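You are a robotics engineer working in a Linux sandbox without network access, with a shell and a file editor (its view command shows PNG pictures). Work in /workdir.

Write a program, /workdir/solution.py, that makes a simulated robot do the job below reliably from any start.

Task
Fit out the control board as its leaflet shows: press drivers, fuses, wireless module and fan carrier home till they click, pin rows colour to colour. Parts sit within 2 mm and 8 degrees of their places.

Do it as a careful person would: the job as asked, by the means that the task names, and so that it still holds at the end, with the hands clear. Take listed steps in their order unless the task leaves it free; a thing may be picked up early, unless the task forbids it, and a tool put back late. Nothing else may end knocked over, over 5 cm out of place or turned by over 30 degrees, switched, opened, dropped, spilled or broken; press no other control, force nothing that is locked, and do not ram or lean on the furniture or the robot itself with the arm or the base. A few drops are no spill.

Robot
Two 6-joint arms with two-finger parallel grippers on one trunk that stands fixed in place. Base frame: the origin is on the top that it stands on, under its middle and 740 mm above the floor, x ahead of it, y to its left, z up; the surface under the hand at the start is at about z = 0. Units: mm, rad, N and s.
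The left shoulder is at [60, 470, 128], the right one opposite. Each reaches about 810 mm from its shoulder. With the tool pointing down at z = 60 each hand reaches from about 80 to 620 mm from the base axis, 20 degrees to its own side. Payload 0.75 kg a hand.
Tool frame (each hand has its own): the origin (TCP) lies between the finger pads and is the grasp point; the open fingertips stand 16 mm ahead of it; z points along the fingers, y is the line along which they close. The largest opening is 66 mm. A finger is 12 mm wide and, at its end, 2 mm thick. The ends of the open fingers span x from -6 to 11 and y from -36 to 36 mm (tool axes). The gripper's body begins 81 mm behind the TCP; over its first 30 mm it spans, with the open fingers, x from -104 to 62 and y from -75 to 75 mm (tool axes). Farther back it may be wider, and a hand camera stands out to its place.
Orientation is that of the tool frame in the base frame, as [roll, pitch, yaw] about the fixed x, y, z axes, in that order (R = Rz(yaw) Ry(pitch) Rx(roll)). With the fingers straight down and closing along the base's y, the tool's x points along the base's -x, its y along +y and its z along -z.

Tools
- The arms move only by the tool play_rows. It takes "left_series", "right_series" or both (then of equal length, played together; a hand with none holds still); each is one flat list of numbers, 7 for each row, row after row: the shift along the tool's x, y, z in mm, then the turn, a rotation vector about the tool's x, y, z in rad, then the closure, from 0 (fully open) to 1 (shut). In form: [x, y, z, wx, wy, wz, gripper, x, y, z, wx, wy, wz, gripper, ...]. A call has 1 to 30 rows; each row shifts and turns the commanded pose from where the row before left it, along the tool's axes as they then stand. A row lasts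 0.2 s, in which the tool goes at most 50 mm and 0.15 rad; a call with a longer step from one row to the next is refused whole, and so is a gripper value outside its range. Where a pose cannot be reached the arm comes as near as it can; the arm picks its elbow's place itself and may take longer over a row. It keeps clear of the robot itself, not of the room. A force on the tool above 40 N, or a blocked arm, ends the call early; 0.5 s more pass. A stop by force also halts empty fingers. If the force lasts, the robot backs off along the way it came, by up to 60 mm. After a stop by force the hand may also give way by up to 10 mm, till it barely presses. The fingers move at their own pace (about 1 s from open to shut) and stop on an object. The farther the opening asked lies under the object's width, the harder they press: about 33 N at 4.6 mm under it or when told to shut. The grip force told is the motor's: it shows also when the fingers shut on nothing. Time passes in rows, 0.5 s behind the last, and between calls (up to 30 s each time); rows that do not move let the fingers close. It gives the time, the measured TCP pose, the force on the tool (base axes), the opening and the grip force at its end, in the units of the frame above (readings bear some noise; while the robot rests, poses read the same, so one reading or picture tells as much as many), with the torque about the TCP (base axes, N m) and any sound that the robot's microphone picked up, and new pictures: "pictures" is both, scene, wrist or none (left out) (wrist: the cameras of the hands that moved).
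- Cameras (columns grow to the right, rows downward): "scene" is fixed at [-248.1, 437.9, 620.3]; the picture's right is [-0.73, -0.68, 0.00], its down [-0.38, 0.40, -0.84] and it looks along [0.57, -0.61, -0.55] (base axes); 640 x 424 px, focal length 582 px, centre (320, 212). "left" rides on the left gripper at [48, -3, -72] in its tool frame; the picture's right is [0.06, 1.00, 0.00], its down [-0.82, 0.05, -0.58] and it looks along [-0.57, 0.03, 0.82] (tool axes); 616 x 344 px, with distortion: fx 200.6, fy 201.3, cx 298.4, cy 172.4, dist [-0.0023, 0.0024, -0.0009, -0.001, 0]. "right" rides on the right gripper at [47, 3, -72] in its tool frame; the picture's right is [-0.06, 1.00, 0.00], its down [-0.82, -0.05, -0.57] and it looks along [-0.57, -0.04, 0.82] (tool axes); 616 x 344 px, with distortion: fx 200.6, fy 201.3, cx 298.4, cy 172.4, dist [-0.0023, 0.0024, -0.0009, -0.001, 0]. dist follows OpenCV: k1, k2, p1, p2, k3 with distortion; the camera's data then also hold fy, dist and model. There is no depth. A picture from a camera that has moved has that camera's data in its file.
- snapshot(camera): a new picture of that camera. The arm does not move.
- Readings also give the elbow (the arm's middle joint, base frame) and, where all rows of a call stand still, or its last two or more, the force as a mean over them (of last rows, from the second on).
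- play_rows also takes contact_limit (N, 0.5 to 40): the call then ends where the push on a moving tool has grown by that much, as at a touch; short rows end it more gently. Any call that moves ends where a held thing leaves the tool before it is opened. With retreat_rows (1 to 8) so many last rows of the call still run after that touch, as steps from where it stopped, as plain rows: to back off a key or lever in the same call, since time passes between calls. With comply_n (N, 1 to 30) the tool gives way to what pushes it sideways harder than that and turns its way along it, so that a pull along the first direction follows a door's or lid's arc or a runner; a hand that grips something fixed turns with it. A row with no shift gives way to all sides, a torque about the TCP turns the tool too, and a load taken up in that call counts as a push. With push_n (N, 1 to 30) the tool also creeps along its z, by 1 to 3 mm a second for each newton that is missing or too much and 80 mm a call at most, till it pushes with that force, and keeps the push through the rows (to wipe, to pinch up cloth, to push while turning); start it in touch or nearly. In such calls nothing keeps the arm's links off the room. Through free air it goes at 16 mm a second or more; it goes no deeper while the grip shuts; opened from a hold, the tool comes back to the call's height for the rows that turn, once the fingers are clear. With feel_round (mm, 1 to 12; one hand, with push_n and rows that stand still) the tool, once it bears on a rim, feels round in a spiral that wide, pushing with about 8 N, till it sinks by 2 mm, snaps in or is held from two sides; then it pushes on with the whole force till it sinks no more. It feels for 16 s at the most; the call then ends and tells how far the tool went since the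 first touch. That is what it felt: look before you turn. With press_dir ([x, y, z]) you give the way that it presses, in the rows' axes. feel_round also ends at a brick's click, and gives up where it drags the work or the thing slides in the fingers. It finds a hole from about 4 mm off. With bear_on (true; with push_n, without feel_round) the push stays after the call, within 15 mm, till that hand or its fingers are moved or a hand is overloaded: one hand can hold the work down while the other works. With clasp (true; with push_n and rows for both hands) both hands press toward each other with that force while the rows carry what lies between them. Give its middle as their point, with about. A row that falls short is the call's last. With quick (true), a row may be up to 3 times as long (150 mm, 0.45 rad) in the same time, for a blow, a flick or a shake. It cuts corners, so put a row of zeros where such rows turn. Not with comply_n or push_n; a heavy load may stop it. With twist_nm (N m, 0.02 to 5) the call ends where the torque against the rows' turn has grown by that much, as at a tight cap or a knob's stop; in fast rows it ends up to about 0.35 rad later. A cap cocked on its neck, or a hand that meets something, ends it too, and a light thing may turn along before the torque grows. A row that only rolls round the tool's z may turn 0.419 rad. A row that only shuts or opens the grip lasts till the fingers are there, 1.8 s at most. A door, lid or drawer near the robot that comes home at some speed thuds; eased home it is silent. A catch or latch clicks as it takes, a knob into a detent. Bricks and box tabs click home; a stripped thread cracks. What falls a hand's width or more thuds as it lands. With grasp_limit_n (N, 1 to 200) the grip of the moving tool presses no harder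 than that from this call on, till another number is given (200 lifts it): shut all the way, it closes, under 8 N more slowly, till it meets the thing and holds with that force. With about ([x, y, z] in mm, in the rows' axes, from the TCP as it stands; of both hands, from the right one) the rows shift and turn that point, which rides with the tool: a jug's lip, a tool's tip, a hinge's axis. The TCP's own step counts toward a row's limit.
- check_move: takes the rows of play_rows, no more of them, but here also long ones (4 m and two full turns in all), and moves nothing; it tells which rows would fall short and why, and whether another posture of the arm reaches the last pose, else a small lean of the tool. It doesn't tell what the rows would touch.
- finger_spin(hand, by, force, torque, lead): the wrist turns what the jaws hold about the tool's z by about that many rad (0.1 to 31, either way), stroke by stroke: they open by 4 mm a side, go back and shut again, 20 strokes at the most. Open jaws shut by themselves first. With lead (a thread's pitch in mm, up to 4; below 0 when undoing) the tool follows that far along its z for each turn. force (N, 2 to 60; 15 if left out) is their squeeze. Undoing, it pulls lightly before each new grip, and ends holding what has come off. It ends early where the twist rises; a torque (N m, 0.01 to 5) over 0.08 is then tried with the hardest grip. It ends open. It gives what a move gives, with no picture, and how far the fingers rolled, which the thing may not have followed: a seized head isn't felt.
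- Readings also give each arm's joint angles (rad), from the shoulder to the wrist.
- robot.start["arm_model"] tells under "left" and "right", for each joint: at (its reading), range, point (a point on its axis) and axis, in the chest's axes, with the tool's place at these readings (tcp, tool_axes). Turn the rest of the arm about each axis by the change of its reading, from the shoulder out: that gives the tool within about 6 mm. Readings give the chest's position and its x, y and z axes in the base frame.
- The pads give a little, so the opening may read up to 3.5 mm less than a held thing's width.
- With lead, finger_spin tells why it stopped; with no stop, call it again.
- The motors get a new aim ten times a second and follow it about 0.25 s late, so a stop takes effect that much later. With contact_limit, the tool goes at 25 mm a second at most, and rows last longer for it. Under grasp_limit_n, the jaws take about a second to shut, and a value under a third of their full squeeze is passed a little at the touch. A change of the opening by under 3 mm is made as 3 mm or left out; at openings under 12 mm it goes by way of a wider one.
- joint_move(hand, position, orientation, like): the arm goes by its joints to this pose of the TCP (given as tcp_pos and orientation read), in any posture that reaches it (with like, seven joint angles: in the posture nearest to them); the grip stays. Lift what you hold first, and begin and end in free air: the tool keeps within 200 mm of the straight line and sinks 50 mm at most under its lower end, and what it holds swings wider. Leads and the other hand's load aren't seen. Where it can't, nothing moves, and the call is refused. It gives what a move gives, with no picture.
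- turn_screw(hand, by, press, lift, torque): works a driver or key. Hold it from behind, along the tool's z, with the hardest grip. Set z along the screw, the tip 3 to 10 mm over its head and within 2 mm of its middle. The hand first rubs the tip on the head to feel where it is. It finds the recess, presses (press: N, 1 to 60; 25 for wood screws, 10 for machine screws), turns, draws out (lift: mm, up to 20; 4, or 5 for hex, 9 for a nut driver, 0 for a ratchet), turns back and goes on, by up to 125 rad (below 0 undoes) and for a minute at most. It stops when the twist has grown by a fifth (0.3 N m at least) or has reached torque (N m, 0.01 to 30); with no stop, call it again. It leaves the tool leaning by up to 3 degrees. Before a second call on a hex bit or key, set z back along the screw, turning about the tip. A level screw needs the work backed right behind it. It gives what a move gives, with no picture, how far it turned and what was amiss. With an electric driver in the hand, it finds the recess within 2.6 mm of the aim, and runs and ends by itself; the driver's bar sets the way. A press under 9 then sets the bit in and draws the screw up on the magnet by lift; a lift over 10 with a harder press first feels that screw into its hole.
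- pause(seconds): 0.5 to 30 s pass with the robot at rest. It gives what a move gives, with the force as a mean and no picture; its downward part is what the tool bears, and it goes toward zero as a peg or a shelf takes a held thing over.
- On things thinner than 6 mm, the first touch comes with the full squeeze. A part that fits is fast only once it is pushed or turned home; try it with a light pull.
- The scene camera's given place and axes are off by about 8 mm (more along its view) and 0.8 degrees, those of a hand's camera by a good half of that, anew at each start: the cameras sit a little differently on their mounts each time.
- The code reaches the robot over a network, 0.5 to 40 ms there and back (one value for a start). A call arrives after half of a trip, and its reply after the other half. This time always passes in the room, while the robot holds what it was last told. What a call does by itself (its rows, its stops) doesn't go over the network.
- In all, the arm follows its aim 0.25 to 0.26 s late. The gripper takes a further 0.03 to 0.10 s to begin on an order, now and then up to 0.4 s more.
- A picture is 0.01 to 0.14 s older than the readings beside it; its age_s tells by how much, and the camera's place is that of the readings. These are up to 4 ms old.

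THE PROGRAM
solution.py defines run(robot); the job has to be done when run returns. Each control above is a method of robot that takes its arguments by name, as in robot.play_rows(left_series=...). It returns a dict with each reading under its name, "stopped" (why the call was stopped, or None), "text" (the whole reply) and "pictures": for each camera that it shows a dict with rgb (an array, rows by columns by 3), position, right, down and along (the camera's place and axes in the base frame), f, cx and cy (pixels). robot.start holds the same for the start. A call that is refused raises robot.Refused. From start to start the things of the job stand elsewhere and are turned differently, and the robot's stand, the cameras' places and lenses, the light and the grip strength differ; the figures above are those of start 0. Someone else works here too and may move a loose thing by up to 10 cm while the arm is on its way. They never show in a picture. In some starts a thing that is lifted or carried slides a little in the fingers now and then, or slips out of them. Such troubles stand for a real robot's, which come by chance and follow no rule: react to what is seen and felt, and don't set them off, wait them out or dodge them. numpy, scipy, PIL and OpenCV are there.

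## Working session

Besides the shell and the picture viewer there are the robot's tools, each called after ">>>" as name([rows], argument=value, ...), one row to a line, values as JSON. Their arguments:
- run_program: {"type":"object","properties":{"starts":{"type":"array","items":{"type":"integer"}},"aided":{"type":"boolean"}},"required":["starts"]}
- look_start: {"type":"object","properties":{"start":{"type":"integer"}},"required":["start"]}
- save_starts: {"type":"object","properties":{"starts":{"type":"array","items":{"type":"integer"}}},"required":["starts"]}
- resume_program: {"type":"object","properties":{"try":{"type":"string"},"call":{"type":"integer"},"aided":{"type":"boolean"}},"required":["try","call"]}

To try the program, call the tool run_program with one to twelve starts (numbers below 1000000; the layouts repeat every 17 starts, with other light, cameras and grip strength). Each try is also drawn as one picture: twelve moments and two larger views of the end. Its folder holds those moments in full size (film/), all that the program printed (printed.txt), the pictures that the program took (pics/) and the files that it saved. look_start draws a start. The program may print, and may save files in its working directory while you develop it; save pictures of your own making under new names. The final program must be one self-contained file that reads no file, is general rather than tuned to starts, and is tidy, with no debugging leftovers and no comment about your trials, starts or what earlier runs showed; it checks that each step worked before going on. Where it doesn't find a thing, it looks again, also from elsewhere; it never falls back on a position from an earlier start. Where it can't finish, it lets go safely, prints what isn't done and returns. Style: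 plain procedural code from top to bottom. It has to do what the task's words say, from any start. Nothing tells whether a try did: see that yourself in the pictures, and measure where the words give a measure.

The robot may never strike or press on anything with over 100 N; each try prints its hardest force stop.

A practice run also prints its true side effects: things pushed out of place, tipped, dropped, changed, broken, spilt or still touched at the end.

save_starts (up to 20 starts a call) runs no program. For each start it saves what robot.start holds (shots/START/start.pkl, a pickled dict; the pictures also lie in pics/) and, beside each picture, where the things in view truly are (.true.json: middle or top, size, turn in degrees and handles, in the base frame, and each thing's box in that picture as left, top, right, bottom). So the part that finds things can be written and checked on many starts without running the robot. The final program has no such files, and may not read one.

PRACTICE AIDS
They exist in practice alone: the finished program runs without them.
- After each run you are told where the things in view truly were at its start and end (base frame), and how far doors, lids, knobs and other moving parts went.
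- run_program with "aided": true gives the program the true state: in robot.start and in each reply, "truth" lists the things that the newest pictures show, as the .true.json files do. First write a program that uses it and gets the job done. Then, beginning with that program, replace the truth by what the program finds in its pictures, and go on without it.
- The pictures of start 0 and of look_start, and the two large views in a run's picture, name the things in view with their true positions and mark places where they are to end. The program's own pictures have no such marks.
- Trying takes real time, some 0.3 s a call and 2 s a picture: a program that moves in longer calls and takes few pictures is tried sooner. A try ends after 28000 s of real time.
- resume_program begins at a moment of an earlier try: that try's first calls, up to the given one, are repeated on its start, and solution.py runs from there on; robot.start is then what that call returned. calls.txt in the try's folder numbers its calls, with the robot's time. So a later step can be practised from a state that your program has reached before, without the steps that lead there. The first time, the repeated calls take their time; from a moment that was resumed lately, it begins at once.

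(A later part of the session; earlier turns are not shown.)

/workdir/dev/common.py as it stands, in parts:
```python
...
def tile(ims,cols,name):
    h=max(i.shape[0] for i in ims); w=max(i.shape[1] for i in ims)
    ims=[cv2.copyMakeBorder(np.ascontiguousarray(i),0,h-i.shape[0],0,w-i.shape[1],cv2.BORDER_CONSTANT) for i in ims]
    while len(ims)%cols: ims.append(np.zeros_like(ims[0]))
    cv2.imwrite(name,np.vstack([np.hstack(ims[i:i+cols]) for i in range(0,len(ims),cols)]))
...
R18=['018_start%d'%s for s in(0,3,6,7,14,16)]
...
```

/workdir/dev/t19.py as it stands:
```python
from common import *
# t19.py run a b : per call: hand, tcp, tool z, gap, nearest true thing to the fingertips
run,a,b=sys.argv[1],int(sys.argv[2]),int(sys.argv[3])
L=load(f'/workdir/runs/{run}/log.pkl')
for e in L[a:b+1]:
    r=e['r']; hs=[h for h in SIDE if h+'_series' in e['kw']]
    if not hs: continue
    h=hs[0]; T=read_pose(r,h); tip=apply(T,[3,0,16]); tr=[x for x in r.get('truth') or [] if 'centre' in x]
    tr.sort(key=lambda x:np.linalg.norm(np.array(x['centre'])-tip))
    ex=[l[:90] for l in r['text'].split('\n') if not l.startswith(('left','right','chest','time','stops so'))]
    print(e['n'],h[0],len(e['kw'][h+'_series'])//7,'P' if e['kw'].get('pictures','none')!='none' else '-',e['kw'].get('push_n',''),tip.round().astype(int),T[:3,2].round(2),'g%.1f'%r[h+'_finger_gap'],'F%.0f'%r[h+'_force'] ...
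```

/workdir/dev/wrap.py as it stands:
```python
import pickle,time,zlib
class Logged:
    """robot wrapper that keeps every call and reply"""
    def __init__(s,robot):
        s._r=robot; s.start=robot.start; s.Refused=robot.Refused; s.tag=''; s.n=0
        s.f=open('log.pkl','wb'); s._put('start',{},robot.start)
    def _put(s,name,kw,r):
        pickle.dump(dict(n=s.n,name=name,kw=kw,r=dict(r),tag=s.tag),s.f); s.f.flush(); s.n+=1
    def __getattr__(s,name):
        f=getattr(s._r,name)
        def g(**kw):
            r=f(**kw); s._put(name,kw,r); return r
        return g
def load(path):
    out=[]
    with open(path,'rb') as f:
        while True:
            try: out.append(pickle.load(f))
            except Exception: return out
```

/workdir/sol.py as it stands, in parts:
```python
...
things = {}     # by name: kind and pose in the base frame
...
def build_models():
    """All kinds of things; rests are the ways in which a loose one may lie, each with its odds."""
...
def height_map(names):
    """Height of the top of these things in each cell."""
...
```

View /workdir/v/a.png

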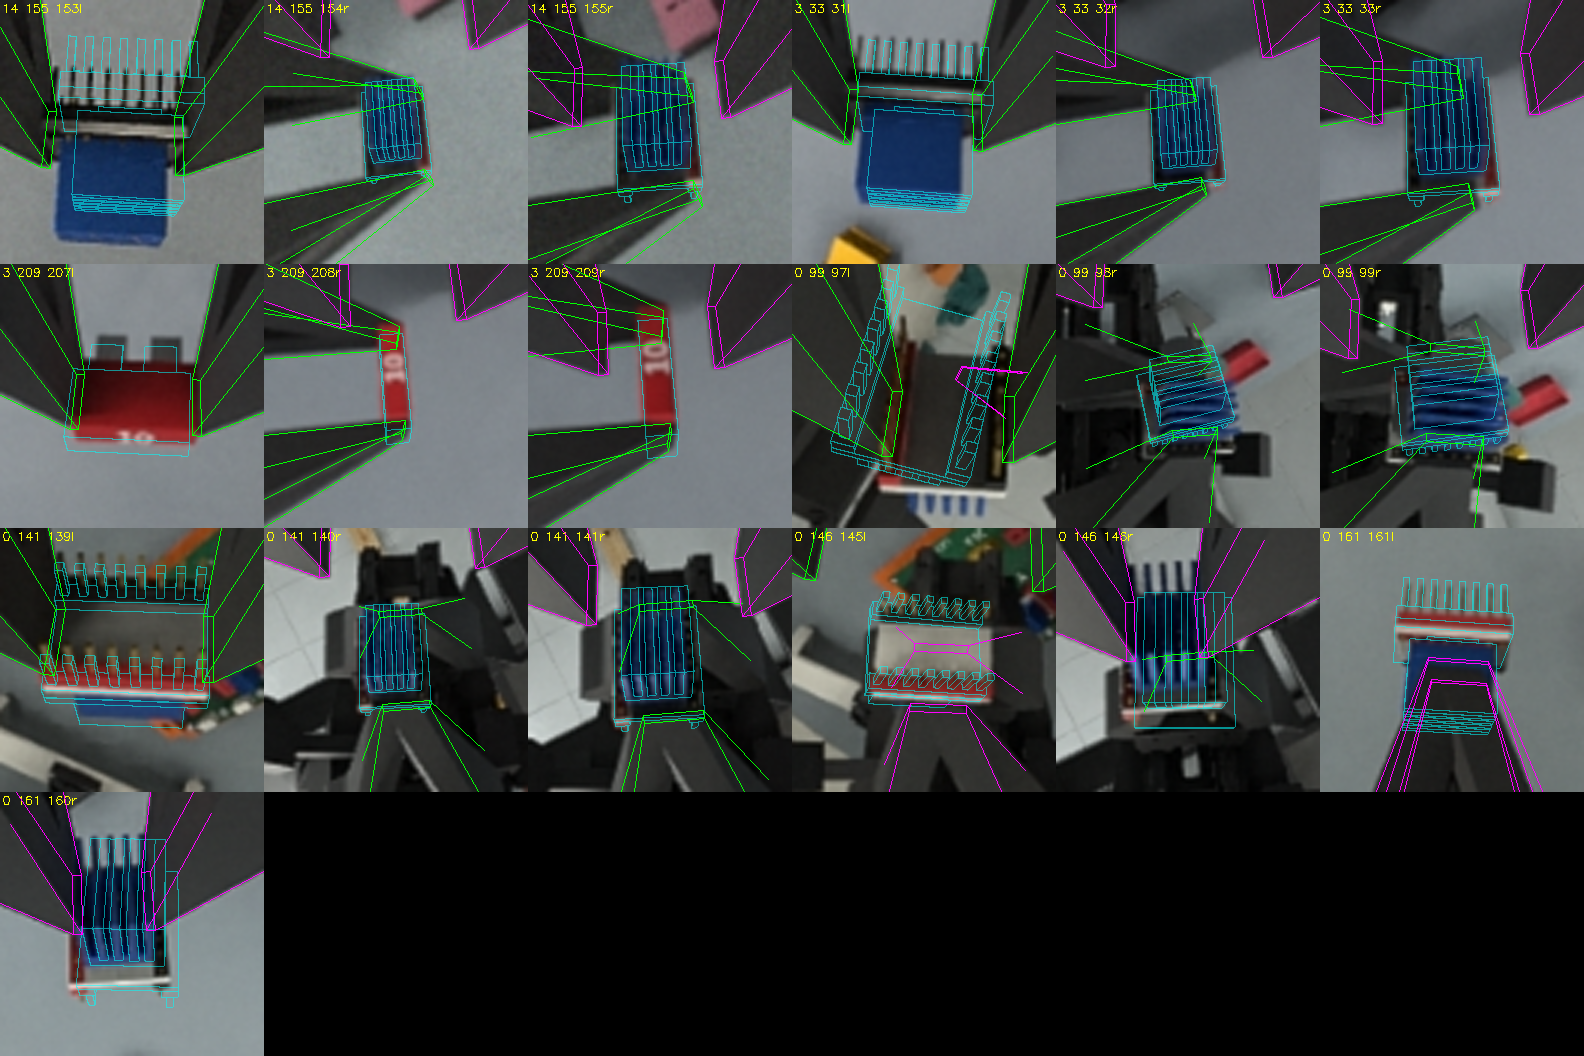

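```bash
cd /workdir; cat > dev/t25.py <<'P'
from common import *
for s in(0,3,6,7,14,16):
    ls=open(f'/workdir/runs/018_start{s}/printed.txt').read().split('\n'); cur=None; out=[]
    for i,l in enumerate(ls):
        if l.startswith('=='): cur=l[3:11]
        if l.startswith('   board') and ls[i+1].startswith('   over'): out.append(cur+' '+' '.join(l[10:-1].split()))
    print(s,' | '.join(out))
P
python dev/t25.py; python dev/t19.py 018_start0 396 409 | cut -c1-170; python dev/t19.py 018_start7 431 456 | cut -c1-170
```

```text
0 driver X 0.79 0.44 0.05 0.16 0.54 0.08 | driver Y 0.46 0.37 -0.3 -0. 0.63 0.09 | driver Z -0.04 0.2 -0.27 0.17 0.14 0.16 | driver Z 0.2 0.15 -0.51 0.08 0.16 -0.01 | driver Z 0.61 0.11 -0.32 -0.02 0.48 0.1 | driver E 0.54 0.16 -0.61 -0.12 0.58 0.1 | 10 A fus 0.52 -0.02 -0.27 0.05 0.32 0.08 | 10 A fus 0.46 0.21 -0.4 0.12 0.39 0.05 | 20 A fus 0.47 0.14 -0.9 0.29 0.34 0.06 | wireless -0.01 0.5 -0.69 0.25 0.42 0.14 | fan carr 1.59 -1.07 1.87 -0.06 1.4 0.14
3 driver X -0.15 0.04 -0.17 0.32 0.41 -0.02 | driver Y 0.08 -0.09 0.24 0.25 0.52 -0. | driver Z 0.15 -0. 0.18 0.21 0.54 0.1 | driver E 0.08 0.13 0.04 0.17 0.56 -0.03 | 10 A fus -0.12 -0.07 -0.76 0.36 0.22 -0.07 | 20 A fus -0.36 -0.15 -0.37 0.32 0.27 0.1 | 20 A fus -0.17 0.04 0.15 0.41 0.32 -0.09 | wireless -0.07 0.14 -0.05 0.4 -0.06 0.04 | fan carr 0.84 -0.98 1.31 -0.05 1.62 0.24
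6 driver X 0.21 -0.27 -0.06 0.31 0.31 0.07 | driver Y 0.3 -0.3 0.06 0.19 0.29 0.1 | driver Z 0.08 -0.17 -0.15 0.11 0.42 0.06 | driver E 0.14 -0.07 0.05 0.07 0.53 0.12 | 10 A fus -0.2 -0.1 -0.24 0.28 0.21 -0.05 | 20 A fus -0.09 -0.06 -0.01 0.29 0.17 0.06 | wireless -0. 0.32 -0.45 0.19 0.36 0.08
7 driver X -0.21 -0.14 0.32 -0.09 0.03 0.02 | driver Y 0.19 -0.07 0.87 -0.07 0.02 0.14 | driver Z 0.08 0.01 0.3 -0.22 0.13 0.09 | driver E 0.05 -0.28 0.19 -0.26 0.16 0.16 | 10 A fus -0.31 -0.27 -0.02 -0.06 -0.21 -0.04 | 20 A fus -0.01 0.17 0.18 0.2 -0.16 -0. | wireless 0.07 0.1 0.31 0.19 -0.17 0.09 | wireless 0.32 0.33 0.43 0.12 -0.2 0.15 | fan carr 1.51 -1.28 1.66 1.15 3.04 -0.53 | fan carr 0.54 -1.29 0.58 1.03 1.57 -0.85 | fan carr -0.65 0.21 -1.78 0.72 2.2 -0.19
14 driver X -0.09 0.02 0.03 0.11 -0.21 0.01 | driver X 0.02 0.12 -0.2 0.07 -0.24 0.07 | driver Y 0.01 0.33 0.06 0.01 -0.14 0.11 | driver Z 0.02 0.31 0.03 -0.02 -0.1 0.11 | driver E -0.23 0.26 0.15 0.37 -0.52 0.1 | 10 A fus 0.26 0.31 -0.04 -0.06 -0.2 -0.05 | 20 A fus 0.41 -0.03 0.01 0.08 -0.34 -0.02 | wireless 0.35 0.11 -0.3 0.12 -0.13 0.07 | fan carr 2.4 -1.67 5.03 -0.77 0.73 0.44
16 driver X 0.43 0.04 0.26 0.21 0.09 0.11 | driver Y -0.1 -0.19 0.44 0.01 0.35 0.12 | driver Z -0.1 -0.08 0.24 0.03 0.08 0.01 | driver E -0.2 -0.14 0.07 -0.04 0.03 0.05 | 10 A fus 0.06 -0.39 -0.26 0.2 -0.18 -0.07 | 20 A fus 0.03 -0.4 -0.21 0.27 -0.11 -0.11 | wireless 0.11 -0.17 -0.02 0.16 -0.22 0.08
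396 r 13 P  [ 299 -177   85] [ 0.   -0.02 -1.  ] g39.0 F4 [('fan carrier', [299, -177, 68], 90, 1)]
397 r 3 P  [ 300 -178   66] [-0.01 -0.02 -1.  ] g39.0 F5 [('fan carrier', [300, -178, 48], 90, 1)]
398 r 2 -  [ 302 -178   60] [-0.02 -0.02 -1.  ] g39.0 F4 [('fan carrier', [301, -178, 42], 90, 1)]
399 r 1 -  [ 301 -179   60] [-0.03 -0.02 -1.  ] g39.0 F-3 [('fan carrier', [300, -179, 42], 90, 1)]
400 r 1 -  [ 301 -177   61] [-0.02 -0.02 -1.  ] g39.0 F-2 [('fan carrier', [300, -177, 43], 90, 1)]
401 r 1 -  [ 301 -176   61] [-0.02 -0.02 -1.  ] g39.0 F-0 [('fan carrier', [301, -176, 44], 90, 1)]
402 r 1 -  [ 301 -176   61] [-0.02 -0.02 -1.  ] g39.0 F-4 [('fan carrier', [301, -176, 44], 90, 1)]
403 r 2 -  [ 301 -176   59] [-0.02 -0.02 -1.  ] g39.0 F3 [('fan carrier', [301, -176, 41], 90, 1)]
404 r 5 - 12 [ 302 -175   54] [-0.02 -0.02 -1.  ] g39.0 F14 [('fan carrier', [302, -176, 37], 91, 2)] the right tool went since the first touch: [0.9, 0.8, -3.0]
405 r 20 - 20 [ 302 -174   54] [-0.02 -0.01 -1.  ] g39.0 F26 [('fan carrier', [302, -176, 37], 92, 2)]
406 r 20 - 29 [ 303 -174   53] [-0.02 -0.01 -1.  ] g39.0 F30 [('fan carrier', [302, -175, 37], 92, 3)]
407 r 1 -  [ 306 -174   51] [-0.01 -0.   -1.  ] g49.4 F26 [('fan carrier', [301, -175, 36], 91, 3)]
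408 r 5 P  [ 310 -179   63] [-0.03 -0.03 -1.  ] g48.1 F-7 [('fan carrier', [302, -175, 37], 91, 4)]
409 r 1 -  [ 312 -180   64] [-0.03 -0.03 -1.  ] g0.0 F-5 [('fan carrier', [302, -175, 37], 91, 4)]
431 r 1 -  [ 351 -124   56] [-0.04  0.03 -1.  ] g39.2 F-1 [('fan carrier', [352, -128, 42], 89, 3)]
432 r 1 -  [ 355 -126   58] [-0.03  0.02 -1.  ] g39.2 F1 [('fan carrier', [356, -129, 44], 90, 3)]
433 r 2 -  [ 356 -125   57] [-0.03  0.02 -1.  ] g39.2 F3 [('fan carrier', [357, -129, 42], 90, 3)]
434 r 5 - 12 [ 356 -125   54] [-0.03  0.03 -1.  ] g39.2 F12 [('fan carrier', [357, -129, 40], 91, 1)] the right tool went since the first touch: [-0.3, -0.6, -1.0]
435 r 4 -  [ 354 -131   66] [-0.05 -0.   -1.  ] g39.2 F-7 [('fan carrier', [355, -135, 52], 90, 3)]
436 r 2 P  [ 348 -128   72] [ 0.   -0.01 -1.  ] g39.2 F-0 [('fan carrier', [349, -132, 58], 89, 2)]
437 r 3 P  [ 349 -128   59] [-0.02  0.05 -1.  ] g38.9 F4 [('fan carrier', [351, -131, 45], 89, 2)]
438 r 2 -  [ 349 -126   58] [-0.03  0.05 -1.  ] g39.2 F-1 [('fan carrier', [351, -129, 44], 89, 2)]
439 r 1 -  [ 350 -124   58] [-0.02  0.05 -1.  ] g39.2 F4 [('fan carrier', [351, -127, 44], 89, 2)]
440 r 1 -  [ 349 -125   56] [-0.02  0.05 -1.  ] g39.2 F4 [('fan carrier', [351, -128, 42], 89, 2)]
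441 r 1 -  [ 350 -125   56] [-0.02  0.05 -1.  ] g39.2 F6 [('fan carrier', [351, -128, 42], 89, 2)]
442 r 1 -  [ 349 -126   56] [-0.02  0.05 -1.  ] g39.2 F5 [('fan carrier', [351, -129, 42], 89, 2)]
443 r 2 -  [ 349 -126   56] [-0.02  0.05 -1.  ] g39.2 F4 [('fan carrier', [351, -129, 42], 89, 2)]
444 r 5 - 12 [ 350 -124   52] [-0.02  0.07 -1.  ] g38.9 F11 [('fan carrier', [352, -127, 38], 89, 2)] the right tool went since the first touch: [0.8, 0.9, -2.4]
445 r 5 -  [ 352 -128   65] [-0.03  0.04 -1.  ] g39.2 F-7 [('fan carrier', [353, -130, 50], 88, 4)]
446 r 2 P  [ 349 -126   70] [-0.01 -0.   -1.  ] g39.2 F-5 [('fan carrier', [350, -129, 56], 90, 2)]
447 r 3 P  [ 348 -123   53] [-0.01 -0.04 -1.  ] g39.2 F3 [('fan carrier', [350, -126, 40], 90, 1)]
448 r 2 -  [ 349 -123   53] [-0.04 -0.02 -1.  ] g39.2 F9 [('fan carrier', [350, -126, 39], 90, 3)]
449 r 2 -  [ 349 -124   47] [-0.04 -0.03 -1.  ] g39.2 F12 [('fan carrier', [350, -127, 34], 90, 3)]
450 r 5 - 12 [ 350 -123   47] [-0.06 -0.01 -1.  ] g39.2 F12 [('fan carrier', [350, -126, 33], 90, 4)] the right tool went since the first touch: [0.6, -0.2, -0.1]
451 r 20 - 20 [ 349 -123   47] [-0.05 -0.   -1.  ] g39.2 F22 [('fan carrier', [350, -126, 33], 90, 3)]
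452 r 20 - 29 [ 349 -123   46] [-0.04  0.   -1.  ] g39.2 F31 [('fan carrier', [350, -126, 33], 90, 3)]
453 r 1 -  [ 350 -123   47] [-0.04  0.   -1.  ] g48.1 F2 [('fan carrier', [350, -126, 33], 90, 3)]
454 r 5 P  [ 356 -130   54] [-0.05 -0.04 -1.  ] g48.5 F-6 [('fan carrier', [351, -126, 34], 90, 5)]
455 r 1 -  [ 352 -130   55] [-0.07 -0.04 -1.  ] g39.2 F-4 [('fan carrier', [351, -126, 34], 90, 6)]
456 r 3 -  [ 352 -126   64] [ 0.01  0.02 -1.  ] g0.0 F-2 [('fan carrier', [353, -126, 36], 90, 10)] stopped in row 3 (right hand): the held thing left the tool; the comma
```

```bash
cd /workdir; ls shots | tr '\n' ' '; python - <<'P'
import glob,json,numpy as np
for s in range(17):
    T={}
    for f in glob.glob(f'shots/{s}/pics/*.true.json')+glob.glob(f'shots/{s}/*.true.json'):
        d=json.load(open(f)); d=d if isinstance(d,list) else d.get('things',d)
        for x in d:
            if 'centre' in x: T[(x['name'],tuple(x['centre']))]=x
    g=lambda w:[[int(c) for c in k[1][:2]] for k in T if w in k[0]]
    P=np.array([k[1] for k in T if any(w in k[0] for w in('driver','fuse','wireless'))])
    print(s,'nut',g('nut'),'spare',g('spare'),'leaf',g('leaflet'),'car',g('carrier'),'parts',len(P),P.min(0)[:2],P.max(0)[:2],sorted({k[0] for k in T if not any(w in k[0] for w in('driver','fuse','wireless','nut','gear','leaflet','carrier','cover'))}))
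P
cat > dev/t26.py <<'P'
from common import *
ims=[]
for run in R18:
    a,t,c,n=pickle.load(open(sorted(__import__('glob').glob(f'/workdir/runs/{run}/state_2?.pkl'))[0],'rb')); build_models() if not models else 0
    things.clear(); things.update(t); h=height_map(things)
    im=np.dstack([np.clip(h*6,0,255),np.clip(c*2.4,0,255),np.clip(c*2.4,0,255)*(c<100)+(c>0)*40]).clip(0,255).astype(np.uint8)[::-1,::-1][40:400,40:640]
    im=np.ascontiguousarray(im); cv2.putText(im,run,(4,14),0,0.5,(255,255,255),1); ims.append(im)
tile(ims,2,'v/a.png')
P
python dev/t26.py; python dev/sh.py v/b.png 2 1 0,0,616,344 018_start3:3,4 018_start16:3,4
```

```text
0 1 10 11 12 13 14 15 16 2 3 4 5 6 7 8 9 0 nut [[281, 379]] spare [[281, 234]] leaf [[568, -166], [585, 424]] car [[307, -359]] parts 7 [ 151. -125.] [422. 172.] []
1 nut [[281, 379], [281, 469]] spare [[281, 234]] leaf [[547, -138], [585, 424]] car [[143, -232]] parts 7 [ 153. -240.] [431. 187.] []
2 nut [[331, 429], [331, 519]] spare [[331, 284]] leaf [[615, -104]] car [[386, -299]] parts 7 [ 190. -160.] [465. 159.] []
3 nut [] spare [[281, 234]] leaf [[570, -143], [585, 424]] car [[387, -164]] parts 7 [137. -88.] [413. 170.] []
4 nut [[331, 428], [331, 518]] spare [[331, 284]] leaf [[601, -43]] car [[158, -245]] parts 7 [ 211. -241.] [431. 216.] []
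5 nut [] spare [[281, 284]] leaf [[546, -166]] car [[290, -353]] parts 7 [ 154. -213.] [397. 210.] []
6 nut [[331, 518]] spare [[331, 284]] leaf [[620, -166]] car [[270, -272]] parts 7 [ 195. -144.] [471. 103.] []
7 nut [[331, 429]] spare [[331, 284]] leaf [[614, -158]] car [[171, -46]] parts 7 [ 209. -135.] [556. 185.] []
8 nut [[331, 429]] spare [[331, 284]] leaf [[635, -106]] car [[388, -323]] parts 7 [ 164. -102.] [425. 244.] []
9 nut [[331, 428], [331, 518]] spare [[331, 284]] leaf [[544, -203]] car [[221, -325]] parts 7 [116. -95.] [474. 214.] []
10 nut [] spare [[331, 284]] leaf [[594, -47]] car [[322, -360]] parts 7 [ 151. -158.] [459.  51.] []
11 nut [] spare [[331, 284]] leaf [[608, -204]] car [[431, -228]] parts 7 [179. -75.] [506. 132.] []
12 nut [[331, 379]] spare [[331, 234]] leaf [[615, -245]] car [[202, -187]] parts 7 [ 224. -226.] [499. 173.] []
13 nut [[331, 428]] spare [[331, 284]] leaf [[593, -142]] car [[285, -318]] parts 7 [  99. -229.] [438. 251.] []
14 nut [] spare [[281, 184]] leaf [[585, 374], [557, -237]] car [[333, -482]] parts 7 [ 117. -277.] [404.  21.] []
15 nut [[331, 429], [331, 519]] spare [[331, 284]] leaf [[598, -66]] car [[296, -374]] parts 7 [ 155. -211.] [426. 212.] []
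16 nut [[281, 468]] spare [[281, 234]] leaf [[534, -212], [585, 424]] car [[292, -217]] parts 7 [  38. -116.] [449. 241.] []
```

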